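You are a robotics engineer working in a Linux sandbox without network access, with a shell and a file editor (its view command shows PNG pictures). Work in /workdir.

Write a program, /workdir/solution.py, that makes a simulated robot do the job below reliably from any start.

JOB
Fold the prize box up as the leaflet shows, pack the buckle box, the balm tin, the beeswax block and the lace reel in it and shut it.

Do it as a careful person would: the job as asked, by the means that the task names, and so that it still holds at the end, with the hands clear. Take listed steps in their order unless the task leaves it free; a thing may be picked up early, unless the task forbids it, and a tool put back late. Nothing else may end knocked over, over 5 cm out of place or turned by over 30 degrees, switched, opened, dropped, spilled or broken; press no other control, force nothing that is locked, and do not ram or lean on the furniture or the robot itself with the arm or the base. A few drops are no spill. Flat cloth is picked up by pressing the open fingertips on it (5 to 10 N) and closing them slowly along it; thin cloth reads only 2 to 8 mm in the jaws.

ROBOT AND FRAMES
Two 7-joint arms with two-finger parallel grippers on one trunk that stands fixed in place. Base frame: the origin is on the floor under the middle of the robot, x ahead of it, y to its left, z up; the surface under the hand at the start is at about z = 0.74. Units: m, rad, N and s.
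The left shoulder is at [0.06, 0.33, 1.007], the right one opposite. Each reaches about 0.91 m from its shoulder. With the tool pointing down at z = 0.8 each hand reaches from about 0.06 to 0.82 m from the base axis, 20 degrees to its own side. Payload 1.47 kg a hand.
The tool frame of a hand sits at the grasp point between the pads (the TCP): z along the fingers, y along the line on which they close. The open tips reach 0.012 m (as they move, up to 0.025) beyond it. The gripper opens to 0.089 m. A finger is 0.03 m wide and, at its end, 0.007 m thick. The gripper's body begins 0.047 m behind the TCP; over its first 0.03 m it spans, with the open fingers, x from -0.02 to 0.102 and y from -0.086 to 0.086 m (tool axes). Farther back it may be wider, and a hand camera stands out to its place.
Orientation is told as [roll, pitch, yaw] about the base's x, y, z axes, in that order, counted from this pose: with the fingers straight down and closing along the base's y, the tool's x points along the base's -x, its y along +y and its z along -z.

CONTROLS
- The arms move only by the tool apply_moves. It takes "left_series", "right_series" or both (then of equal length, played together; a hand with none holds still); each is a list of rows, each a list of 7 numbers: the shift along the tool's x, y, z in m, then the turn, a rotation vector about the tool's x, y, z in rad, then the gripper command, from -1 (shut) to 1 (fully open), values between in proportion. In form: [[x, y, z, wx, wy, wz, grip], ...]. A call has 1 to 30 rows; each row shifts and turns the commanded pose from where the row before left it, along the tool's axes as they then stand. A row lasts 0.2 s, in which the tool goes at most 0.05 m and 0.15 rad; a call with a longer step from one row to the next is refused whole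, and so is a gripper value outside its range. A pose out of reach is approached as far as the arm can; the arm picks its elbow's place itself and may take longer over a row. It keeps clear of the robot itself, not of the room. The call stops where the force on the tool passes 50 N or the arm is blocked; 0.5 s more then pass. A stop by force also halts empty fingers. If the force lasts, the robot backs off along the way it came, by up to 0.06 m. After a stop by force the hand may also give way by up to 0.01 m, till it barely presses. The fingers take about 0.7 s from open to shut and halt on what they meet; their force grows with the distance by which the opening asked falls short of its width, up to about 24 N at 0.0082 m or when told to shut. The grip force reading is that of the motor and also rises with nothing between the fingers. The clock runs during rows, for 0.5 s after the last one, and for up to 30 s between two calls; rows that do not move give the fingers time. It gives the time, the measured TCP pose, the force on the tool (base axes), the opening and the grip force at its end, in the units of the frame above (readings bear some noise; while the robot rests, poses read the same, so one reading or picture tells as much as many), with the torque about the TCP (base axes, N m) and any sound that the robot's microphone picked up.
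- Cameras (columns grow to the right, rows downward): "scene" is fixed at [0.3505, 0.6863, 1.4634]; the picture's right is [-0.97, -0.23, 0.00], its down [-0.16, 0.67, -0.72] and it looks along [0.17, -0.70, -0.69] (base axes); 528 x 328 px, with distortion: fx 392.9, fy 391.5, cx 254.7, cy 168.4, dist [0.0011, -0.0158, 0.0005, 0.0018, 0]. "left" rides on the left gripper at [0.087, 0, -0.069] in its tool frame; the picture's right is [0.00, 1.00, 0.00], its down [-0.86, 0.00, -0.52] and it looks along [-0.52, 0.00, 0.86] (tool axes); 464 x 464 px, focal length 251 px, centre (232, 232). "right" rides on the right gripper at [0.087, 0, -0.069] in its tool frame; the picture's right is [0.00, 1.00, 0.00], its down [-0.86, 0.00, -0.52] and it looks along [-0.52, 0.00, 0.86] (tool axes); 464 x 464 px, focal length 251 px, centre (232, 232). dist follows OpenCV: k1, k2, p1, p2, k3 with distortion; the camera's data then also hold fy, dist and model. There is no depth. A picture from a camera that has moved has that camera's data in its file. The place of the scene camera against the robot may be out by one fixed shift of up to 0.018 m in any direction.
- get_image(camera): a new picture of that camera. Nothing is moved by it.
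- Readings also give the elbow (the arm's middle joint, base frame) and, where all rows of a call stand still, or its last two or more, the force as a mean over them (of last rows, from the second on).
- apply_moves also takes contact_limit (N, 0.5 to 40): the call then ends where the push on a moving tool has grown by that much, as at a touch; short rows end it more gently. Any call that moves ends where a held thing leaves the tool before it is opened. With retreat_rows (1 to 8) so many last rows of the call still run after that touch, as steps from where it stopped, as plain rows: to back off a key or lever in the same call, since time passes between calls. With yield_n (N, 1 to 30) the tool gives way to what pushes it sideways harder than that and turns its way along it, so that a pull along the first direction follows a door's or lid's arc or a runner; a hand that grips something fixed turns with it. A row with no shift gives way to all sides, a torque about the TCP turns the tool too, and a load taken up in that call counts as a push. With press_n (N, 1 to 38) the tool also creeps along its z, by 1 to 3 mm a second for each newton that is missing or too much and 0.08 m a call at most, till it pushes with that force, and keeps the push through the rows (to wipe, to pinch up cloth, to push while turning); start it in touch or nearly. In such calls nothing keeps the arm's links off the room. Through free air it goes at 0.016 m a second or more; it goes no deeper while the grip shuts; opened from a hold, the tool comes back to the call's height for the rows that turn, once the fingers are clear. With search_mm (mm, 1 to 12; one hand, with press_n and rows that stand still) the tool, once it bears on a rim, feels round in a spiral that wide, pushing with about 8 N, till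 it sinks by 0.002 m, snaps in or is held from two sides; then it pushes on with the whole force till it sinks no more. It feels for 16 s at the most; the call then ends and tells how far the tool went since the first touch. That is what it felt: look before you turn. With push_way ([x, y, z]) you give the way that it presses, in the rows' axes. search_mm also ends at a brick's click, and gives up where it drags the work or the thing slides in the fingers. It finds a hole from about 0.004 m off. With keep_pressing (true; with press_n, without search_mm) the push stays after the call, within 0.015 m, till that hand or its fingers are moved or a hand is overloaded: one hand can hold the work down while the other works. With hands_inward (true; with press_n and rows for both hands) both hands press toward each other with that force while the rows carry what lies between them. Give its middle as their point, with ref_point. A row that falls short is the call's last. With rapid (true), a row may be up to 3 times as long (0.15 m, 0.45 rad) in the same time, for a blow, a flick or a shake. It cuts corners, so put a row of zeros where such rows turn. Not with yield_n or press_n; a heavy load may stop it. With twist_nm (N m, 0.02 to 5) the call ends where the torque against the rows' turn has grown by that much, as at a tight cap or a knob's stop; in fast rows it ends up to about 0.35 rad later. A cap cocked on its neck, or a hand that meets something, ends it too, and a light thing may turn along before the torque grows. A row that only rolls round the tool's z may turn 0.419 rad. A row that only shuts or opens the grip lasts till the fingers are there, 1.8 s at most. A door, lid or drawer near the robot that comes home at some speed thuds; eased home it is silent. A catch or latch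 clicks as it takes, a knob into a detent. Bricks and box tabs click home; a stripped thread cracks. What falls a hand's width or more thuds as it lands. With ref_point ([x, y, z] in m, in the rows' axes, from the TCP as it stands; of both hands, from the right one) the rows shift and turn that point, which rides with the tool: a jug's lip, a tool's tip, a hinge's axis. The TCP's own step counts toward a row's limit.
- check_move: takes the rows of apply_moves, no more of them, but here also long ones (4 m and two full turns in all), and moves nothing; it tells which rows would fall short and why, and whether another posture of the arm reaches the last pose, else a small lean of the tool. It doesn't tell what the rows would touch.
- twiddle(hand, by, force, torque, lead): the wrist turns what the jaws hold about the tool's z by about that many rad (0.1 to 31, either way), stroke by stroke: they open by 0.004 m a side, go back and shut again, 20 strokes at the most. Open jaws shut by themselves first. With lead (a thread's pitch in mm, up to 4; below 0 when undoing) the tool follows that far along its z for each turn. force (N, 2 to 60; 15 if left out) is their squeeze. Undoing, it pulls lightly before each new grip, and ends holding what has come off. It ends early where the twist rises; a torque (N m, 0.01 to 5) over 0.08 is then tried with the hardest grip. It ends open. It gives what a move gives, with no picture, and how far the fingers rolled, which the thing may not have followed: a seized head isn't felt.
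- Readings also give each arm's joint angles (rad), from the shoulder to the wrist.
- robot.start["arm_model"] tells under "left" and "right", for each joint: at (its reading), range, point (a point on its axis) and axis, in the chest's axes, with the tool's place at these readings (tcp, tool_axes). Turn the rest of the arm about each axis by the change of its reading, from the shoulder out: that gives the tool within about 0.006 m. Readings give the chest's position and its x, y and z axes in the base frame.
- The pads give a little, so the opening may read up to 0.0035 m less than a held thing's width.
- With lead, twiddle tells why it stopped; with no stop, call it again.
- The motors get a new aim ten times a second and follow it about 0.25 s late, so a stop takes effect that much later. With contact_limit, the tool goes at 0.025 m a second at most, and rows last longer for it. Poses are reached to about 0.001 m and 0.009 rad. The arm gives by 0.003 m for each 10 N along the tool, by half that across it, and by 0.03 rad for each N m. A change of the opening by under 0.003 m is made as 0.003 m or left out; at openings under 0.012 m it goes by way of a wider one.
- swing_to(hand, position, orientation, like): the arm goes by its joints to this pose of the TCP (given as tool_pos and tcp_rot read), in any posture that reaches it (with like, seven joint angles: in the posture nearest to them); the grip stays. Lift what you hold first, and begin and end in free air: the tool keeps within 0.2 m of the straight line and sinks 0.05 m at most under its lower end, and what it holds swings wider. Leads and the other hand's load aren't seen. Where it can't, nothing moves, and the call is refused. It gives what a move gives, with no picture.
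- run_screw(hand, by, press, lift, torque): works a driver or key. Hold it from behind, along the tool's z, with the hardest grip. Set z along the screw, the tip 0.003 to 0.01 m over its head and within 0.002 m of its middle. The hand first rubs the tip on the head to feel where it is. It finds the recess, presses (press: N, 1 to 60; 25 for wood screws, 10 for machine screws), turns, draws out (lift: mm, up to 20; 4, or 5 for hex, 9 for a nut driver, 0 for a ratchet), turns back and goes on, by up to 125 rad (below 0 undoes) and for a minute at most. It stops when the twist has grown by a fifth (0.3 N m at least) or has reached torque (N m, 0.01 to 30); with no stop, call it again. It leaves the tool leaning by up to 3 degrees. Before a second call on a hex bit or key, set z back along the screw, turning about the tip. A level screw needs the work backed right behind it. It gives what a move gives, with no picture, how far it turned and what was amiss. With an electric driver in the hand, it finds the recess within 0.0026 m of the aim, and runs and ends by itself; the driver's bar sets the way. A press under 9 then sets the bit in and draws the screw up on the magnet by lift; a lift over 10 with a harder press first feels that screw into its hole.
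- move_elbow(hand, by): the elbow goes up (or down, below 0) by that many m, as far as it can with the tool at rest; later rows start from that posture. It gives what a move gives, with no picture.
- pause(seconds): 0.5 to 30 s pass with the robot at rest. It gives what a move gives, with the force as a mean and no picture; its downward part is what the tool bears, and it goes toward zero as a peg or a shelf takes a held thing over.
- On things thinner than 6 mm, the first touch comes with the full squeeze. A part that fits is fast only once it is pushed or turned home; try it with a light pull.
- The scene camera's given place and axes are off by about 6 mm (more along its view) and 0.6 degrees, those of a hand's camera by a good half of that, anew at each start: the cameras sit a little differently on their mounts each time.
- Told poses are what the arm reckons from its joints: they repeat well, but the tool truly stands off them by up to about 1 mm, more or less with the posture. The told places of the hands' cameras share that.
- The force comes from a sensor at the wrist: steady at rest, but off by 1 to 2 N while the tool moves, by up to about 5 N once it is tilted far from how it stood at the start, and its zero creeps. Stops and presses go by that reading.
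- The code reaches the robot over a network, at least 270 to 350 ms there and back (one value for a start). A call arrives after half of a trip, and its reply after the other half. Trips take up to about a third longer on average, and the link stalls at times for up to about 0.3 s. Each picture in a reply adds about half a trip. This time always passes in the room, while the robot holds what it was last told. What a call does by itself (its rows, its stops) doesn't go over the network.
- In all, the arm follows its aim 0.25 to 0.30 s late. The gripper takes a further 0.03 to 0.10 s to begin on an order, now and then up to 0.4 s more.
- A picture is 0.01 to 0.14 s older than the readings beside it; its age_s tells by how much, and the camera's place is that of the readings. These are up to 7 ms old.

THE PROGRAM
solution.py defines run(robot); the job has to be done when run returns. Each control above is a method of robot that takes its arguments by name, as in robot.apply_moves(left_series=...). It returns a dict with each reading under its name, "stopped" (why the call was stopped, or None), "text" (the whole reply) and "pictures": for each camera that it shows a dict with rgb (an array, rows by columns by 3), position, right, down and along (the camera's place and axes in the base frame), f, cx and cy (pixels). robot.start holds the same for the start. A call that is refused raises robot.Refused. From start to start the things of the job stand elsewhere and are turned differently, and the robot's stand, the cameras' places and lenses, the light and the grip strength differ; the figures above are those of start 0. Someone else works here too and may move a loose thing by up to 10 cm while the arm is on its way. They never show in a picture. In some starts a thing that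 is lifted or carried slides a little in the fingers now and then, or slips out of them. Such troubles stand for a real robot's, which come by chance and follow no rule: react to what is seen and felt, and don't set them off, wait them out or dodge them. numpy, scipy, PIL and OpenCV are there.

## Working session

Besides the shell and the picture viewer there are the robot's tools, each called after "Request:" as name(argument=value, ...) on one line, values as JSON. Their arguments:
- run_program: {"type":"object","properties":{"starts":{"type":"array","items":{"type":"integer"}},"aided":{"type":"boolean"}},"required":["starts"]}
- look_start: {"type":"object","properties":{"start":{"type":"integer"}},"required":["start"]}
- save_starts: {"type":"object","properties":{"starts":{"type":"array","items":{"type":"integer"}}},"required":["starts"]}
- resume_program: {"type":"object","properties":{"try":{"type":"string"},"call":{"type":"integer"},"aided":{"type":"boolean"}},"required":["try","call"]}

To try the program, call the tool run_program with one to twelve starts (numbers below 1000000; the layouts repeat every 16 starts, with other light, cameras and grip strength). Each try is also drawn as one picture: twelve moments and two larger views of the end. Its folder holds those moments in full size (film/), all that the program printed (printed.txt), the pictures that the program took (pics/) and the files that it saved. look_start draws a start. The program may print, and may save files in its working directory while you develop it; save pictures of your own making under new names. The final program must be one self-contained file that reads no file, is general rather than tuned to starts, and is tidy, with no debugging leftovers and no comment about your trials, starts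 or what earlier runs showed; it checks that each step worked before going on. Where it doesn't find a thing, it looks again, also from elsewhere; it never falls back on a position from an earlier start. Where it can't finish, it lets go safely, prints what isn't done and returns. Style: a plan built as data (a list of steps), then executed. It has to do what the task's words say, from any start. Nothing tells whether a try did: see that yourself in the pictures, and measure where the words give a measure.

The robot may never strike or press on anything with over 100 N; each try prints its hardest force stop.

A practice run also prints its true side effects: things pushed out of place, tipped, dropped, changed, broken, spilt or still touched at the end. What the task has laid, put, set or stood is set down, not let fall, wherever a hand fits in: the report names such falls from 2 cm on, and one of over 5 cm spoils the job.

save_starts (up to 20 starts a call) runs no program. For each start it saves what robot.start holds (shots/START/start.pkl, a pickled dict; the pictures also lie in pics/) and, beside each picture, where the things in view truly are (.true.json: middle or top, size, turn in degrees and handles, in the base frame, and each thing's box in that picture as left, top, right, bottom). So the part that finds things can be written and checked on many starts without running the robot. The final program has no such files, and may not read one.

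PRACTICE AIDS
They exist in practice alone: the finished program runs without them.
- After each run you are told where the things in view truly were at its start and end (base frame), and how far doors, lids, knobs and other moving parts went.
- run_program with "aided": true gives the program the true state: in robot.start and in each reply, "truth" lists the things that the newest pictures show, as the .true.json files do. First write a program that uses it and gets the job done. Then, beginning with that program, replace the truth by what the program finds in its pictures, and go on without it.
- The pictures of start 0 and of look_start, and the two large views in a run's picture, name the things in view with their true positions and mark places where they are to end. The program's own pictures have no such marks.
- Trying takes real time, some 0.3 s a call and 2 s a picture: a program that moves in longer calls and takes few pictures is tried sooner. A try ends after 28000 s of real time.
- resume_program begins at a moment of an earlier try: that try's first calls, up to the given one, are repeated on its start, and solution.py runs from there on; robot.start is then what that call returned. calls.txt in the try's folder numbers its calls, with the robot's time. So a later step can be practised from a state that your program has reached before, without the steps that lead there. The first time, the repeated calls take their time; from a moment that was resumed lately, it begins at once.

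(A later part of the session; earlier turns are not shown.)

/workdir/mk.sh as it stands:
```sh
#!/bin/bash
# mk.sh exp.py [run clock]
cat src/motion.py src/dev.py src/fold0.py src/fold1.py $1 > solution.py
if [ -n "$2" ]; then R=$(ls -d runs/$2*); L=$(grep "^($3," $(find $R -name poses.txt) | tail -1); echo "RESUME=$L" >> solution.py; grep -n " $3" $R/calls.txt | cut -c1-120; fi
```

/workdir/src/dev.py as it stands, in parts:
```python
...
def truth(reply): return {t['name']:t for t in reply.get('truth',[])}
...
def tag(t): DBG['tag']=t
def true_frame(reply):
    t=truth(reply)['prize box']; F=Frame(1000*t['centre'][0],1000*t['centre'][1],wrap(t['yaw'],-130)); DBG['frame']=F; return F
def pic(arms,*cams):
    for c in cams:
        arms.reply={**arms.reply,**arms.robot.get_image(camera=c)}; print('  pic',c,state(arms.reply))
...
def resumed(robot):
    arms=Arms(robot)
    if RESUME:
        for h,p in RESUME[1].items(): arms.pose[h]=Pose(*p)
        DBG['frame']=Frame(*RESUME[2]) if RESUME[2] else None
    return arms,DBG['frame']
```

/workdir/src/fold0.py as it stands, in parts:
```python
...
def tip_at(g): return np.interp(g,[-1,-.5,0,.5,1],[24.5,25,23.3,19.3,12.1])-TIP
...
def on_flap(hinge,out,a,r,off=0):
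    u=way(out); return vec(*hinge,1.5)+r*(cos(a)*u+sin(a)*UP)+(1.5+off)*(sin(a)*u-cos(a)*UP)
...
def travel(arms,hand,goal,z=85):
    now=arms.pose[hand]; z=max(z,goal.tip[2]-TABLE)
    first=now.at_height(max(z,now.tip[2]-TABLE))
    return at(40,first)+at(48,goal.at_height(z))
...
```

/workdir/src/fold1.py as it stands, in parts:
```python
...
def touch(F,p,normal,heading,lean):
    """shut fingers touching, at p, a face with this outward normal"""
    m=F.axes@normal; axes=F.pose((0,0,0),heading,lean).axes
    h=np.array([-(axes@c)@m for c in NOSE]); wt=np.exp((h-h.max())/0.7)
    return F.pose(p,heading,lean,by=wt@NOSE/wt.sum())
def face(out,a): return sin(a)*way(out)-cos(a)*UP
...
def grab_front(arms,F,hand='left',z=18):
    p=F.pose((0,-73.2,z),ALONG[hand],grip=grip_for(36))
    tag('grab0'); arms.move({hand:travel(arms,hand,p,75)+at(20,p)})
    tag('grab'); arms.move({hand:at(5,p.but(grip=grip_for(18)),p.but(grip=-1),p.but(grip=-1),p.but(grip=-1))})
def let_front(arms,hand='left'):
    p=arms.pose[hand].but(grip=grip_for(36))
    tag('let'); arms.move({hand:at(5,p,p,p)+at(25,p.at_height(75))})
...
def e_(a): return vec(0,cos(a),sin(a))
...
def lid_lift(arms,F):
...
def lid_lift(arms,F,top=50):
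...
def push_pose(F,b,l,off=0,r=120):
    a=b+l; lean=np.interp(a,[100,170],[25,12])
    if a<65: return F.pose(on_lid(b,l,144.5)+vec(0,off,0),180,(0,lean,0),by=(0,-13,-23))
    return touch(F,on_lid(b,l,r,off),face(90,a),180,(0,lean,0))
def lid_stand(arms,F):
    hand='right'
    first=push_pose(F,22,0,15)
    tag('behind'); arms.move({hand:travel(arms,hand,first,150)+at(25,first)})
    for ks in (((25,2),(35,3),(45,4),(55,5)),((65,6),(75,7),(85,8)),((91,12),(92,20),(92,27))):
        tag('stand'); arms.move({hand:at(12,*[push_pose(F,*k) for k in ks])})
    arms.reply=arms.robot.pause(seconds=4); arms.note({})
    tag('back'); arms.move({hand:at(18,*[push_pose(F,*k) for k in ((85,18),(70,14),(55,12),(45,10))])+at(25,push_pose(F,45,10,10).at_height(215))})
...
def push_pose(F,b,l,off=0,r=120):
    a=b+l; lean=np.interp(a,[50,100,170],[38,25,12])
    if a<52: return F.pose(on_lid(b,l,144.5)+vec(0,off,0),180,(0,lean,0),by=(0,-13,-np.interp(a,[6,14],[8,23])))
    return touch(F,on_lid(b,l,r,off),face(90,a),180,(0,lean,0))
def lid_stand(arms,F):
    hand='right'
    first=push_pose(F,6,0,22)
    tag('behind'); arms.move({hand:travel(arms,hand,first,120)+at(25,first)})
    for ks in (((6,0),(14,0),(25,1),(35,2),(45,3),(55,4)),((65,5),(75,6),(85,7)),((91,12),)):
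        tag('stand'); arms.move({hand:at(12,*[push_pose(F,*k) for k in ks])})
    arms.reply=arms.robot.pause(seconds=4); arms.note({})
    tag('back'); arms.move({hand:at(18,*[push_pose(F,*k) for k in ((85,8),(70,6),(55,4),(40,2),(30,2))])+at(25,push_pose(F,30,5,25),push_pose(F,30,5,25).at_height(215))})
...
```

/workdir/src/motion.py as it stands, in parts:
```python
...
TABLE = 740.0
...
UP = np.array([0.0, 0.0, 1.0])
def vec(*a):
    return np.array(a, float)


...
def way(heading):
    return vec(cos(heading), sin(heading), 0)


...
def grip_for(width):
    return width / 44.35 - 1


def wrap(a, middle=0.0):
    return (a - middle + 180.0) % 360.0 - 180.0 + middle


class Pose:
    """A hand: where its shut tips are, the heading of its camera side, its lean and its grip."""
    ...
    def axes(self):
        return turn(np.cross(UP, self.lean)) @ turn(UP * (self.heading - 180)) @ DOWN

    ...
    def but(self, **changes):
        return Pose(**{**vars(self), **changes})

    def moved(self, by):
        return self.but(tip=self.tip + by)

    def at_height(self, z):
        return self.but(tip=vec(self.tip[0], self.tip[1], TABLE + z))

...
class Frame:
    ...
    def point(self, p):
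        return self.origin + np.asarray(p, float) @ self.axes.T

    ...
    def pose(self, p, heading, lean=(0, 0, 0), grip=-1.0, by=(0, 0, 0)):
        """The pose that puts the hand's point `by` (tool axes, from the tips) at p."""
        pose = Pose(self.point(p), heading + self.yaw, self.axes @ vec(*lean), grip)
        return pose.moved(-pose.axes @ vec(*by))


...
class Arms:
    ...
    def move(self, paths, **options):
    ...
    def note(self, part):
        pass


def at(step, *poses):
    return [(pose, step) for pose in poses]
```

Request:
resume_program(try="runs/037_start11", call=153, aided=true)

```text
start 11: the program ran to its end; ended at 501 s after 38 calls; force stops 0; side effects: none; picture: runs/042_start11/film.png
truly, at the start (base frame, m): prize box middle [0.411, -0.125, 0.741], turned -90.0 degrees; buckle box middle [0.55, 0.165, 0.762], turned -147.0 degrees; prize box inside top [0.412, -0.125, 0.743], turned -90.0 degrees; balm tin middle [0.491, 0.258, 0.762], turned -147.0 degrees; beeswax block middle [0.406, 0.204, 0.761], turned -147.0 degrees; lace reel middle [0.466, 0.111, 0.762], turned -147.0 degrees; prize box back wall middle [0.512, -0.124, 0.741], turned to -0.0 degrees (shut 90.0, open 0.0); prize box left back ear middle [0.511, -0.008, 0.741], turned to 0.0 degrees (shut 90.0, open 0.0); prize box left side middle [0.41, -0.009, 0.741], turned to 0.0 degrees (shut 90.0, open 0.0); prize box lid middle [0.608, -0.124, 0.741], turned to 0.0 degrees (shut 90.0, open 0.0); prize box right back ear middle [0.512, -0.24, 0.741], turned to 0.0 degrees (shut 90.0, open 0.0); prize box right side middle [0.411, -0.241, 0.741], turned to 0.0 degrees (shut 90.0, open 0.0); prize box left lid wing middle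 [0.611, -0.018, 0.741], turned to 0.0 degrees (shut 90.0, open 0.0); prize box front wall middle [0.309, -0.125, 0.741], turned to -0.0 degrees (shut 90.0, open 0.0); prize box right lid wing middle [0.611, -0.23, 0.741], turned to 0.0 degrees (shut 90.0, open 0.0); small prize board middle [0.481, 0.18, 0.746], turned -147.0 degrees
truly, at the end (base frame, m): prize box middle [0.42, -0.132, 0.741], turned 179.0 degrees; buckle box middle [0.55, 0.165, 0.762], turned -147.0 degrees; prize box inside top [0.42, -0.133, 0.743], turned 179.0 degrees; balm tin middle [0.491, 0.258, 0.762], turned -147.0 degrees; beeswax block middle [0.406, 0.204, 0.761], turned -147.0 degrees; lace reel middle [0.466, 0.111, 0.762], turned -147.0 degrees; prize box wall top middle [0.421, -0.058, 0.791], turned to 90.3 degrees (shut 90.0, open 0.0); prize box front wall middle [0.421, -0.055, 0.766], turned to 89.4 degrees (shut 90.0, open 0.0); prize box inner wall middle [0.421, -0.062, 0.766], turned to 88.9 degrees (shut 90.0, open 0.0); prize box lid flap middle [0.419, -0.199, 0.937], turned to -4.5 degrees (shut 90.0, open 0.0); prize box left side middle [0.512, -0.132, 0.766], turned to 89.3 degrees (shut 90.0, open 0.0); prize box right side middle [0.329, -0.131, 0.766], turned to 89.8 degrees (shut 90.0, open 0.0); prize box lid middle [0.419, -0.221, 0.848], turned to 54.9 degrees (shut 90.0, open 0.0); prize box left lid wing middle [0.506, -0.203, 0.846], turned to 92.7 degrees (shut 90.0, open 0.0); prize box right lid wing middle [0.333, -0.201, 0.846], turned to 93.2 degrees (shut 90.0, open 0.0); small prize board middle [0.481, 0.18, 0.746], turned -147.0 degrees
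truly, parts that move: prize box back wall turns from 90 (shut) to 0 (open) degrees: -0 at the start, -0 to 90.5 on the way, 87.4 at the end; prize box left back ear turns from 90 (shut) to 0 (open) degrees: 0 at the start, 0 to 90 on the way, 86.5 at the end; prize box left side turns from 90 (shut) to 0 (open) degrees: 0 at the start, 0 to 90.5 on the way, 89.3 at the end; prize box lid turns from 90 (shut) to 0 (open) degrees: 0 at the start, 0 to 92.8 on the way, 54.9 at the end; prize box right back ear turns from 90 (shut) to 0 (open) degrees: 0 at the start, 0 to 86.9 on the way, 86.1 at the end; prize box right side turns from 90 (shut) to 0 (open) degrees: 0 at the start, 0 to 90.5 on the way, 89.8 at the end; prize box left lid wing turns from 90 (shut) to 0 (open) degrees: 0 at the start, 0 to 93.1 on the way, 92.7 at the end; prize box front wall turns from 90 (shut) to 0 (open) degrees: -0 at the start, -0 to 90.5 on the way, 89.4 at the end
e0.8/0.2 rF(0.7,0.1,-0.9) box(1,1,3) 0/1 LID=9 FL=80 
raise t=415.9 lF(1.4,-1.8,2.7) R(0.4,161.8,184.8) e0.5/0.3 rF(-0.4,1.0,-0.6) box(1,1,3) 0/1 RBE=87 LBE=86 LID=17 FL=49 
raise t=418.8 lF(1.2,-0.8,1.6) rF(-0.6,0.7,-0.6) box(1,1,3) 0/1 
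lower t=423.7 lF(0.1,-0.2,2.1) R(1.1,246.0,129.4) e1.1/0.2 w44 box(1,1,2) 0/0 RBE=84 LBE=83 LID=4 FL=54 
stand t=433.3 lF(1.1,-1.7,1.6) R(0.0,174.9,131.0) e0.5/0.3 rF(0.6,1.1,-0.3) box(1,-0,2) 0/0 LBE=86 BW=48 LID=14 
stand t=436.0 lF(0.5,-1.1,2.1) R(-0.3,86.1,159.2) e0.5/0.1 rF(1.0,0.9,-0.6) box(1,1,3) 0/1 LBE=89 BW=79 
stand t=437.5 R(0.4,58.4,158.7) e0.4/0.2 rF(0.1,0.9,-0.2) box(1,1,2) 0/1 BW=89 
stand t=442.3 lF(0.1,-0.6,1.5) rF(0.9,0.7,0.1) box(1,1,2) 0/0 
back t=447.2 lF(0.8,-0.4,1.4) R(0.3,259.9,215.5) e0.7/0.4 box(1,1,2) 0/0 RBE=86 LBE=86 BW=42 LID=5 
let t=449.5 L(0.8,-73.3,74.6) e0.9/0.3 w36 box(1,-0,1) 0/0 
close t=460.9 R(0.2,75.3,159.4) e0.4/0.3 box(1,1,3) 0/1 LBE=89 BW=86 LID=10 
close t=463.2 lF(0.5,-1.0,0.4) R(0.0,22.7,144.6) e0.5/0.3 rF(0.5,1.3,1.0) box(1,1,4) 0/2 BW=90 LID=31 
close t=464.9 lF(0.5,-0.9,0.5) R(-0.2,2.9,121.8) e0.5/0.1 rF(1.1,1.1,0.9) box(1,-0,1) 0/0 LID=47 
close t=466.6 R(-0.4,-13.2,93.8) e0.4/0.3 rF(0.6,1.0,1.1) box(1,-0,1) 0/0 LID=65 
  pic left box(1,-0,1) 0/0
tuck t=471.9 L(-0.6,-80.2,68.0) e5.8/0.6 lF(-2.3,-4.8,0.4) rF(3.9,5.0,9.4) box(1,-0,1) 0/0 LID=62 FL=94 
tuck t=473.6 L(-0.3,-78.6,63.3) e1.6/0.2 lF(0.4,-2.6,0.4) R(-0.8,-18.0,84.6) e1.4/0.2 rF(0.6,2.0,1.7) box(0,3,1) 0/0 LID=72 
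enter t=475.1 R(-0.1,-22.7,79.5) e0.4/0.3 box(1,14,1) 0/0 LID=76 FL=60 
enter t=476.6 R(-0.6,-27.2,73.1) e0.7/0.2 rF(0.7,0.7,0.5) box(1,11,2) 0/0 LID=79 FL=55 
tuck t=479.8 L(-0.1,-93.5,38.9) e1.6/0.2 lF(-0.1,-2.7,0.6) rF(1.4,2.0,2.9) box(1,12,1) 1/0 FL=59 
press t=481.5 lF(-0.8,-6.9,0.4) R(-2.1,-29.4,68.3) e5.4/0.3 rF(1.7,6.2,7.9) box(0,12,1) 1/0 BW=89 LID=84 FL=47 
press t=483.0 lF(0.4,-3.0,0.5) R(-0.5,-33.5,58.9) e1.8/0.3 rF(0.2,2.2,3.4) box(3,23,1) 0/0 LID=90 FL=17 
press t=484.3 lF(1.2,-3.9,0.5) R(-0.6,-33.9,58.2) e4.5/0.3 rF(2.4,4.0,9.3) box(3,23,1) 0/0 FL=16 
press t=485.5 lF(0.6,-4.4,0.6) R(-0.7,-33.9,56.9) e6.9/0.2 rF(4.6,5.1,13.8) box(3,23,1) 0/0 FL=10 
press t=486.6 R(-1.6,-35.4,52.7) e5.5/0.5 rF(2.5,2.2,10.3) box(2,23,1) 0/0 LID=92 FL=-25 
press t=491.5 rF(1.9,1.9,9.2) box(2,23,1) 0/0 FL=-32 
free t=494.7 L(0.2,-106.5,39.9) e0.4/0.3 R(-0.0,-34.5,199.4) e0.6/0.3 box(3,22,1) -1/0 LBE=86 LID=55 FL=-4 
free t=499.5 box(3,22,1) -1/0 
  pic right box(3,22,1) -1/0 IW=89
  pic left box(3,22,1) -1/0
```

```bash
cd /workdir && cat >> src/fold1.py <<'EOF'
THINGS={'buckle box':(66,(-35,-26)),'balm tin':(52,(-42,32)),'beeswax block':(60,(38,30)),'lace reel':(48,(44,-25))}
def grasp_pose(p,heading,w,lean=(0,0,0)):
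    g=grip_for(w); pose=Pose(p,heading,lean,g); return pose.moved(-pose.axes[:,2]*tip_at(g))
def pack(arms,F,name,t):
    w,spot=THINGS[name]; hand='left'; c=1000*vec(*t['centre']); hd=wrap(t['yaw']+90,390)
    hd=hd if hd<=480 else hd-180
    if hd<300: hd+=180
    p=grasp_pose(vec(c[0],c[1],TABLE+12+4),hd,w); wide=grip_for(min(88,w+24))
    tag('pick'); arms.move({hand:travel(arms,hand,p.but(grip=wide),90)+at(20,p.but(grip=wide))})
    tag('pick'); arms.move({hand:at(5,p.but(grip=grip_for(w+5)),*[p.but(grip=grip_for(w-10))]*3)})
    g=grip_for(w-10); p=p.but(grip=g)
    tag('lift1'); arms.move({hand:at(15,p.at_height(90))})
    q=grasp_pose(F.point((*spot,3+4)),F.yaw+630,w).but(grip=g)
    tag('place'); arms.move({hand:travel(arms,hand,q,90)+at(20,q.moved(UP*12))})
    tag('place'); arms.move({hand:at(3,q.moved(-UP*3))},contact_limit=3)
    o=arms.pose[hand].but(grip=grip_for(w+7))
    tag('open'); arms.move({hand:at(3,o,o,o)+at(20,o.at_height(90))})
def on_lip(l,fl,r,off=0): return vec(0,76.5,51)+143*e_(90+l)+r*e_(90+l+fl)+(1.5+off)*face(90,90+l+fl)
def lid_shut(arms,F):
    B=lambda z,off=0,y=-78:touch(F,vec(0,y-off,z),vec(0,-1,0),630,(0,-25,0))
    T=lambda l,fl,r=31,off=0:touch(F,on_lip(l,fl,r,off),face(90,90+l+fl),630,(0,-25,0))
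    R=lambda b,l:push_pose(F,b,l,r=np.interp(l,[10,50],[120,75]))
    first=push_pose(F,30,2,20)
    tag('behind'); arms.move({'right':travel(arms,'right',first,215)+at(25,first),'left':travel(arms,'left',B(40,8),90)+at(25,B(40,8))+at(4,B(40,0.5))})
    for ks in (((32,2),(45,4),(60,6),(75,8),(88,8)),((91,15),(92,22),(92,30),(92,38),(92,46),(91,54),(90,62))):
        tag('close'); arms.move({'right':at(12,*[R(*k) for k in ks])})
    pic(arms,'left')
    a=T(62,55,31,6)
    tag('round'); arms.move({'left':at(12,B(40,32),B(40,32).at_height(a.tip[2]-TABLE+3),a)})
    for ks in (((62,65),(62,78)),((62,90),(63,100)),((66,104,29),(70,104,25))):
        tag('tuck'); arms.move({'left':at(4,*[T(*k) for k in ks]),'right':at(3,R(90,ks[-1][0]))})
    for l in (74,78):
        tag('enter'); arms.move({'right':at(3,R(90,l)),'left':at(3,B(67,0,-64))})
    tag('tuck'); arms.move({'left':at(6,B(67,14),B(46,14),B(46,0.5))})
    for l in (84,88,91.5):
        tag('press'); arms.move({'right':at(3,R(90,l))})
    arms.reply=arms.robot.pause(seconds=6); arms.note({})
    tag('free'); arms.move({'right':at(4,arms.pose['right'].moved(UP*20))+at(25,arms.pose['right'].at_height(200)),'left':at(6,B(46,15))})
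    arms.reply=arms.robot.pause(seconds=10); arms.note({})
EOF
cat > e12.py <<'EOF'
def run(robot):
    arms,F=resumed(robot); hand='right'; hd=180; hinge=(0,270); out=90; r=29
    C=lambda a,r=r,off=0:touch(F,on_flap(hinge,out,a,r,off),face(out,a),hd,way(out)*np.interp(a,[90,160],[22,8]))
    first=C(42,r,6)
    tag('crease0'); arms.move({hand:travel(arms,hand,first,62)+at(20,first)})
    tag('crease'); arms.move({hand:at(10,*[C(a) for a in np.linspace(52,128,8)])})
    arms.reply=arms.robot.pause(seconds=4); arms.note({})
    tag('ease'); arms.move({hand:at(12,*[C(a) for a in np.linspace(120,60,6)])+at(20,C(55,r,6),C(55,r,6).at_height(70))})
    F=true_frame(arms.reply)
    grab_front(arms,F)
    tag('up'); lid_lift(arms,F)
    lid_stand(arms,F)
    let_front(arms)
    tag('apart'); arms.move({'right':at(40,F.pose((60,300,215),180)),'left':at(40,Pose((480,180,TABLE+200),400))})
    pic(arms,'left'); T=dict(truth(arms.reply))
    for name in THINGS: pack(arms,F,name,T[name])
    pic(arms,'left'); F=true_frame(arms.reply)
    tag('shut'); arms.move({'left':at(5,arms.pose['left'].but(grip=-1))})
    lid_shut(arms,F)
    pic(arms,'right','left')
EOF
sed -i "s/^QUIET=.*/QUIET=('turn','edge','fold','apart','approach','ear0','crease0','shut','square0','behind','hold','up','break','off','raise','stand','grab','back','lower','let')/" src/dev.py
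./mk.sh e12.py 037 399.3
```

```text
153:153 399.3 s apply_moves
```

Request:
resume_program(try="runs/037_start11", call=153, aided=true)

```text
start 11: the program ran to its end; ended at 600 s after 67 calls; force stops 0; side effects: none; picture: runs/043_start11/film.png
truly, at the start (base frame, m): prize box middle [0.411, -0.125, 0.741], turned -90.0 degrees; buckle box middle [0.55, 0.165, 0.762], turned -147.0 degrees; prize box inside top [0.412, -0.125, 0.743], turned -90.0 degrees; balm tin middle [0.491, 0.258, 0.762], turned -147.0 degrees; beeswax block middle [0.406, 0.204, 0.761], turned -147.0 degrees; lace reel middle [0.466, 0.111, 0.762], turned -147.0 degrees; prize box back wall middle [0.512, -0.124, 0.741], turned to -0.0 degrees (shut 90.0, open 0.0); prize box left back ear middle [0.511, -0.008, 0.741], turned to 0.0 degrees (shut 90.0, open 0.0); prize box left side middle [0.41, -0.009, 0.741], turned to 0.0 degrees (shut 90.0, open 0.0); prize box lid middle [0.608, -0.124, 0.741], turned to 0.0 degrees (shut 90.0, open 0.0); prize box right back ear middle [0.512, -0.24, 0.741], turned to 0.0 degrees (shut 90.0, open 0.0); prize box right side middle [0.411, -0.241, 0.741], turned to 0.0 degrees (shut 90.0, open 0.0); prize box left lid wing middle [0.611, -0.018, 0.741], turned to 0.0 degrees (shut 90.0, open 0.0); prize box front wall middle [0.309, -0.125, 0.741], turned to -0.0 degrees (shut 90.0, open 0.0); prize box right lid wing middle [0.611, -0.23, 0.741], turned to 0.0 degrees (shut 90.0, open 0.0); small prize board middle [0.481, 0.18, 0.746], turned -147.0 degrees
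truly, at the end (base frame, m): prize box middle [0.421, -0.111, 0.741], turned 180.0 degrees; prize box wall top middle [0.422, -0.038, 0.791], turned to 90.0 degrees (shut 90.0, open 0.0); prize box front wall middle [0.422, -0.034, 0.766], turned to 89.4 degrees (shut 90.0, open 0.0); prize box lid flap middle [0.421, -0.046, 0.774], turned to 88.1 degrees (shut 90.0, open 0.0); prize box inner wall middle [0.422, -0.041, 0.766], turned to 89.1 degrees (shut 90.0, open 0.0); prize box left front ear middle [0.484, -0.038, 0.766], turned to 89.6 degrees (shut 90.0, open 0.0); prize box lid middle [0.421, -0.118, 0.792], turned to 91.3 degrees (shut 90.0, open 0.0); prize box left lid wing middle [0.507, -0.115, 0.774], turned to 92.9 degrees (shut 90.0, open 0.0); prize box right lid wing middle [0.335, -0.115, 0.774], turned to 93.4 degrees (shut 90.0, open 0.0); prize box left side middle [0.513, -0.111, 0.766], turned to 89.3 degrees (shut 90.0, open 0.0); prize box right side middle [0.33, -0.111, 0.766], turned to 89.8 degrees (shut 90.0, open 0.0); small prize board middle [0.481, 0.18, 0.746], turned -147.0 degrees; prize box back wall middle [0.421, -0.189, 0.766], turned to 87.3 degrees (shut 90.0, open 0.0); prize box left back ear middle [0.486, -0.185, 0.766], turned to 89.4 degrees (shut 90.0, open 0.0)
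truly, parts that move: prize box back wall turns from 90 (shut) to 0 (open) degrees: -0 at the start, -0 to 90.5 on the way, 87.3 at the end; prize box left back ear turns from 90 (shut) to 0 (open) degrees: 0 at the start, 0 to 90 on the way, 89.4 at the end; prize box left side turns from 90 (shut) to 0 (open) degrees: 0 at the start, 0 to 89.3 on the way, 89.3 at the end; prize box lid turns from 90 (shut) to 0 (open) degrees: 0 at the start, -0.3 to 91.3 on the way, 91.3 at the end; prize box right back ear turns from 90 (shut) to 0 (open) degrees: 0 at the start, 0 to 90 on the way, 89.6 at the end; prize box right side turns from 90 (shut) to 0 (open) degrees: 0 at the start, 0 to 90.5 on the way, 89.8 at the end; prize box left lid wing turns from 90 (shut) to 0 (open) degrees: 0 at the start, 0 to 92.9 on the way, 92.9 at the end; prize box front wall turns from 90 (shut) to 0 (open) degrees: -0 at the start, -0 to 90.5 on the way, 89.4 at the end
1,1) 0/0 stopped in row 5 (left hand): touch
open t=504.3 L(-41.7,32.4,89.8) e1.2/0.0 w59 box(1,1,1) 0/0 
pick t=509.8 L(16.8,-314.7,12.3) e0.8/0.6 w84 box(1,1,1) 0/0 
pick t=511.7 L(17.3,-313.8,12.2) e0.4/0.2 w60 lF(0.3,0.2,2.4) box(1,1,1) 0/0 
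lift1 t=513.8 L(16.7,-313.7,90.2) e0.5/0.1 w60 box(1,1,1) 0/0 
place t=519.3 L(37.5,29.7,14.6) e0.7/0.3 w60 box(1,1,1) 0/0 
place t=521.4 L(37.3,30.1,3.0) e3.1/0.2 w60 lF(0.8,-0.2,0.6) box(1,1,1) 0/0 stopped in row 5 (left hand): touch
open t=524.1 L(37.4,30.1,90.0) e0.1/0.0 w67 box(1,1,1) 0/0 
pick t=529.6 L(-42.9,-221.4,13.3) e1.0/0.3 w72 box(1,1,1) 0/0 
pick t=531.5 L(-42.8,-221.1,14.9) e0.8/0.2 w48 box(1,1,1) 0/0 
lift1 t=533.5 L(-42.8,-221.0,90.1) e0.2/0.2 w48 box(1,1,1) 0/0 
place t=539.0 L(44.3,-24.6,17.9) e0.9/0.1 w48 box(1,1,1) 0/0 
place t=541.4 L(44.0,-24.6,5.1) e3.0/0.1 w48 lF(0.7,-0.5,0.7) box(1,1,1) 0/0 stopped in row 6 (left hand): touch
open t=544.1 L(44.3,-24.9,89.9) e0.4/0.0 w55 rF(0.8,0.4,-0.2) box(1,1,1) 0/0 
  pic left box(1,1,1) 0/0
close t=554.8 R(-0.4,75.4,159.8) e0.8/0.3 rF(0.8,0.8,-0.3) box(0,0,1) 0/0 BW=90 LID=6 
close t=558.1 R(0.7,17.2,85.8) e0.7/0.2 rF(1.3,1.6,1.0) box(1,-0,1) 0/0 RBE=90 LBE=90 LID=61 
  pic left box(1,-0,1) 0/0
round t=562.2 L(0.7,-89.1,106.7) e0.7/0.4 rF(1.0,0.7,1.0) box(1,-0,1) 0/0 
tuck t=564.3 L(-0.2,-84.9,89.6) e0.8/0.4 lF(0.3,-1.1,0.0) R(0.8,17.1,86.1) e0.8/0.1 rF(0.8,0.8,0.7) box(1,-0,1) 0/0 FL=77 
tuck t=566.0 L(0.1,-75.2,81.0) e0.7/0.3 lF(1.3,-1.4,1.0) R(-0.1,16.0,85.2) e0.5/0.2 box(1,-0,1) 0/0 BW=88 LID=66 FL=95 
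tuck t=567.7 L(0.6,-76.6,69.2) e1.2/0.3 lF(0.6,-2.4,0.1) R(-0.3,12.1,77.4) e1.0/0.5 rF(1.0,1.5,2.7) box(1,-0,1) 0/0 LID=71 FL=98 
enter t=569.2 L(0.1,-78.2,60.7) e0.7/0.3 lF(0.6,-2.3,-0.1) R(0.2,7.8,72.6) e0.3/0.1 rF(-0.3,2.3,1.8) box(1,-0,1) 0/0 BW=90 LID=73 FL=101 
enter t=570.7 L(0.2,-79.3,60.2) e1.8/0.4 lF(0.6,-3.1,-0.1) R(0.2,4.0,69.1) e1.3/0.2 rF(1.1,3.5,3.7) box(1,-0,1) 0/0 LID=77 
tuck t=574.0 L(-0.0,-92.3,39.7) e0.3/0.3 rF(1.2,0.7,1.3) box(1,-0,1) 0/0 FL=97 
press t=575.5 R(-0.2,-2.8,61.9) e0.6/0.2 rF(0.7,1.0,1.0) box(1,-0,1) 0/0 LID=83 FL=95 
press t=576.8 R(0.4,-4.0,56.2) e0.5/0.1 rF(0.3,0.6,0.8) box(1,-0,1) 0/0 LID=87 FL=93 
press t=578.1 R(-0.3,-4.7,52.4) e0.7/0.2 rF(1.0,0.3,1.1) box(1,-0,1) 0/0 LID=91 FL=90 
press t=585.0 rF(0.6,0.6,1.1) box(1,-0,1) 0/0 
free t=588.1 L(-0.0,-106.4,39.5) e0.2/0.3 R(0.4,-3.8,199.8) e1.0/0.2 box(1,-0,1) 0/0 BW=87 
free t=599.0 box(1,-0,1) 0/0 
  pic right box(1,-0,1) 0/0 LFE=90
  pic left box(1,-0,1) 0/0
```

```bash
cd /workdir; ls; ls src; cat src/motion.py; cat src/dev.py; cat mk.sh last.sh
```

```text
e1.py
e10.py
e11.py
e12.py
e2.py
e3.py
e4.py
e5.py
e6.py
e7.py
e8.py
e9.py
handshape.py
last.sh
lib0.py
lib1.py
mk.sh
mont.py
pics
rect.py
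runs
shots
solution.py
src
start0
tab.py
top.py
v
dev.py
fold0.py
fold1.py
motion.py
import numpy as np
import cv2
from scipy.spatial.transform import Rotation

# Lengths are in mm and angles in degrees, except where the robot is spoken to.
HANDS = ("left", "right")
TABLE = 740.0
TIP = 24.5                      # shut finger tips beyond the TCP
SIDE = 15.0                     # half the width of a finger
DOWN = np.diag([-1.0, 1.0, -1.0])
UP = np.array([0.0, 0.0, 1.0])


def vec(*a):
    return np.array(a, float)


def sin(a):
    return np.sin(np.radians(a))


def cos(a):
    return np.cos(np.radians(a))


def way(heading):
    return vec(cos(heading), sin(heading), 0)


def turn(rotvec):
    return Rotation.from_rotvec(np.radians(rotvec)).as_matrix()


def grip_for(width):
    return width / 44.35 - 1


def wrap(a, middle=0.0):
    return (a - middle + 180.0) % 360.0 - 180.0 + middle


class Pose:
    """A hand: where its shut tips are, the heading of its camera side, its lean and its grip."""

    def __init__(self, tip, heading, lean=(0, 0, 0), grip=-1.0):
        self.tip, self.heading, self.lean, self.grip = vec(*tip), heading, vec(*lean), grip

    @property
    def axes(self):
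        return turn(np.cross(UP, self.lean)) @ turn(UP * (self.heading - 180)) @ DOWN

    @property
    def tcp(self):
        return self.tip - TIP * self.axes[:, 2]

    def turned(self, axes):
        """This pose with these tool axes; its heading stays within half a turn."""
        back = -axes[:, 2]
        lean = vec(back[0], back[1], 0) * np.degrees(np.arccos(min(back[2], 1))) / max(np.hypot(*back[:2]), 1e-9)
        side = turn(-np.cross(UP, lean)) @ axes[:, 0]
        return self.but(heading=wrap(np.degrees(np.arctan2(side[1], side[0])), self.heading), lean=lean)

    def but(self, **changes):
        return Pose(**{**vars(self), **changes})

    def moved(self, by):
        return self.but(tip=self.tip + by)

    def at_height(self, z):
        return self.but(tip=vec(self.tip[0], self.tip[1], TABLE + z))

    def toward(self, other, s):
        return Pose(self.tip + s * (other.tip - self.tip), self.heading + s * (other.heading - self.heading),
                    self.lean + s * (other.lean - self.lean), other.grip)


class Frame:
    """The box's own frame: x to its right side, y to its lid, z up from the table."""

    def __init__(self, x, y, yaw):
        self.origin, self.yaw, self.axes = vec(x, y, TABLE), yaw, turn(UP * yaw)

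    def point(self, p):
        return self.origin + np.asarray(p, float) @ self.axes.T

    def local(self, p):
        return (np.asarray(p, float) - self.origin) @ self.axes

    def pose(self, p, heading, lean=(0, 0, 0), grip=-1.0, by=(0, 0, 0)):
        """The pose that puts the hand's point `by` (tool axes, from the tips) at p."""
        pose = Pose(self.point(p), heading + self.yaw, self.axes @ vec(*lean), grip)
        return pose.moved(-pose.axes @ vec(*by))


class Trouble(Exception):
    pass


class Arms:
    """Plays waypoints as rows and keeps track of the commanded poses, which the robot does not tell."""

    READING = np.diag([0.6, 0.6, 0.6, 0.3, 0.3, 0.3]) ** 2

    def __init__(self, robot):
        self.robot, self.reply, self.pose, self.doubt = robot, robot.start, {}, {}
        for hand in HANDS:
            roll = np.degrees(self.reply[hand + "_joint angles"][6])
            grip = -1.0 if self.width(hand) < 4 else min(1.0, grip_for(self.width(hand)))
            self.pose[hand] = Pose((0, 0, 0), 330 + roll if hand == "left" else 40 - roll, grip=grip)
            self.restart(hand)

    def measured(self, hand):
        axes = Rotation.from_euler("xyz", self.reply[hand + "_tcp_rot"]).as_matrix() @ DOWN
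        return self.pose[hand].turned(axes).but(tip=1000 * vec(*self.reply[hand + "_tool_pos"]) + TIP * axes[:, 2])

    def restart(self, hand):
        self.pose[hand], self.doubt[hand] = self.measured(hand), self.READING.copy()

    def track(self, hand, went):
        """Kalman step: in free air the reading shows where the commanded pose lies."""
        carry = np.eye(6)
        carry[:3, 3:] = np.radians(np.cross(went, np.eye(3)))
        self.doubt[hand] = doubt = carry @ self.doubt[hand] @ carry.T + 0.01 * self.READING
        pose, seen = self.pose[hand], self.measured(hand)
        miss = vec(*seen.tip - pose.tip, *Rotation.from_matrix(seen.axes @ pose.axes.T).as_rotvec(degrees=True))
        if np.linalg.norm(self.force(hand)) < 1.2:
            gain = doubt @ np.linalg.inv(doubt + self.READING)
            fix = gain @ miss
            self.pose[hand] = pose.moved(fix[:3]).turned(turn(fix[3:]) @ pose.axes)
            self.doubt[hand] = doubt - gain @ doubt

    def force(self, hand):
        return vec(*self.reply[hand + "_ft_force"])

    def width(self, hand):
        return 1000 * self.reply[hand + "_width"]

    def sample(self, paths):
        """Poses row by row for {hand: [(pose, mm per row), ...]}; a hand that is done waits."""
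        series = {}
        for hand, path in paths.items():
            now, poses = self.pose[hand], []
            for goal, step in path:
                swing = abs(goal.heading - now.heading) + np.linalg.norm(goal.lean - now.lean)
                shift = max(np.linalg.norm(goal.tcp - now.tcp), np.linalg.norm(goal.tip - now.tip))
                n = max(1, int(np.ceil(max(shift / step, swing / 8.4) - 1e-6)))
                poses += [now.toward(goal, (i + 1) / n) for i in range(n)]
                now = goal
            series[hand] = poses
        n = max(map(len, series.values()))
        return {hand: poses + poses[-1:] * (n - len(poses)) for hand, poses in series.items()}

    def rows(self, hand, poses):
        rows = []
        for a, b in zip([self.pose[hand]] + poses, poses):
            shift = a.axes.T @ (b.tcp - a.tcp) / 1000
            rows.append([float(v) for v in (*shift, *Rotation.from_matrix(a.axes.T @ b.axes).as_rotvec(), b.grip)])
        return rows

    def move(self, paths, **options):
        series = self.sample(paths)
        for i in range(0, len(next(iter(series.values()))), 30):
            part = {hand: poses[i:i + 30] for hand, poses in series.items()}
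            self.reply = self.robot.apply_moves(**{h + "_series": self.rows(h, p) for h, p in part.items()}, **options)
            went = {hand: poses[-1].tip - self.pose[hand].tip for hand, poses in part.items()}
            self.pose.update({hand: poses[-1] for hand, poses in part.items()})
            self.note(part)
            if self.reply["stopped"]:
                for hand in HANDS:
                    self.restart(hand)
                if "contact_limit" not in options:
                    raise Trouble("a move was stopped: " + self.reply["stopped"])
                return False
            short = [hand for hand in part if hand + " hand out of reach" in self.reply["text"]]
            for hand in short:
                self.restart(hand)
            if short:
                raise Trouble("the " + short[0] + " hand did not reach its place")
            for hand in part:
                self.track(hand, went[hand])
        return True

    def note(self, part):
        pass


def at(step, *poses):
    return [(pose, step) for pose in poses]

import pickle
np.set_printoptions(suppress=True,linewidth=200)
SH={'prize box right side':'RS','prize box left side':'LS','prize box right front ear':'RFE','prize box left front ear':'LFE','prize box right back ear':'RBE','prize box left back ear':'LBE','prize box front wall':'FW','prize box wall top':'WT','prize box inner wall':'IW','prize box back wall':'BW','prize box lid':'LID','prize box lid flap':'FL','prize box right lid wing':'RW','prize box left lid wing':'LW'}
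QUIET=('turn','edge','fold','apart','approach','ear0','crease0','shut','square0','behind','hold','up','break','off','raise','stand','grab','back','lower','let')
DBG={'frame':None,'tag':'','log':[]}
def truth(reply): return {t['name']:t for t in reply.get('truth',[])}
def state(reply):
    T=truth(reply); F=DBG['frame']; o=''
    if 'prize box' in T and F is not None:
        t=T['prize box']; c=F.local(1000*vec(*t['centre'])); o+=f"box({c[0]:.0f},{c[1]:.0f},{c[2]:.0f}) {wrap(t['yaw']-F.yaw):.0f}/{t.get('tilt')}"
    for k,v in SH.items():
        if k in T and abs(T[k]['now']-DBG.setdefault('ang',{}).get(k,0))>=1.5: o+=f" {v}={T[k]['now']:.0f}"; DBG['ang'][k]=T[k]['now']
    return o
def _note(self,part):
    keep=dict(DBG.get('ang',{})); F=DBG['frame'] or Frame(0,0,0); o=f"{DBG['tag']} t={self.reply['clock']}"
    for h in HANDS:
        f=self.force(h)@F.axes; m=self.measured(h); c=self.pose[h]
        if h in part:
            t=F.local(m.tip); er=np.degrees(Rotation.from_matrix(m.axes.T@c.axes).magnitude())
            o+=f" {h[0].upper()}({t[0]:.1f},{t[1]:.1f},{t[2]:.1f}) e{np.linalg.norm(m.tip-c.tip):.1f}/{er:.1f}"
            if c.grip>-1: o+=f" w{self.width(h):.0f}"
        if np.linalg.norm(f)>0.9: o+=f" {h[0]}F({f[0]:.1f},{f[1]:.1f},{f[2]:.1f})"
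    notes=' | '.join(l for l in self.reply['text'].split('\n') if not l.startswith(('left_','right_','clock','chest','left joints','right joints')))
    notes=notes.replace("the force on the tool changed by as much as was asked; the commanded pose now lies on the row's line, as far along as the tool got",'touch')
    o+=' '+state(self.reply)+' '+notes[:260]
    if not DBG['tag'].startswith(QUIET) or notes: print(o)
    else: DBG['ang']=dict(keep)
    DBG['log'].append({k:v for k,v in self.reply.items() if k!='pictures'})
    with open('poses.txt','a') as f: f.write(repr((self.reply['clock'],{h:([float(v) for v in p.tip],float(p.heading),[float(v) for v in p.lean],float(p.grip)) for h,p in self.pose.items()},None if DBG['frame'] is None else [float(v) for v in (*F.origin[:2],F.yaw)]))+'\n')
Arms.note=_note
def tag(t): DBG['tag']=t
def true_frame(reply):
    t=truth(reply)['prize box']; F=Frame(1000*t['centre'][0],1000*t['centre'][1],wrap(t['yaw'],-130)); DBG['frame']=F; return F
def pic(arms,*cams):
    for c in cams:
        arms.reply={**arms.reply,**arms.robot.get_image(camera=c)}; print('  pic',c,state(arms.reply))
def savelog(): pickle.dump(DBG['log'],open('log.pkl','wb'))
RESUME=None
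def resumed(robot):
    arms=Arms(robot)
    if RESUME:
        for h,p in RESUME[1].items(): arms.pose[h]=Pose(*p)
        DBG['frame']=Frame(*RESUME[2]) if RESUME[2] else None
    return arms,DBG['frame']
#!/bin/bash
# mk.sh exp.py [run clock]
cat src/motion.py src/dev.py src/fold0.py src/fold1.py $1 > solution.py
if [ -n "$2" ]; then R=$(ls -d runs/$2*); L=$(grep "^($3," $(find $R -name poses.txt) | tail -1); echo "RESUME=$L" >> solution.py; grep -n " $3" $R/calls.txt | cut -c1-120; fi
R=$(ls -d runs/* | tail -${1:-1} | head -1); echo $R; cat $R/printed.txt
```

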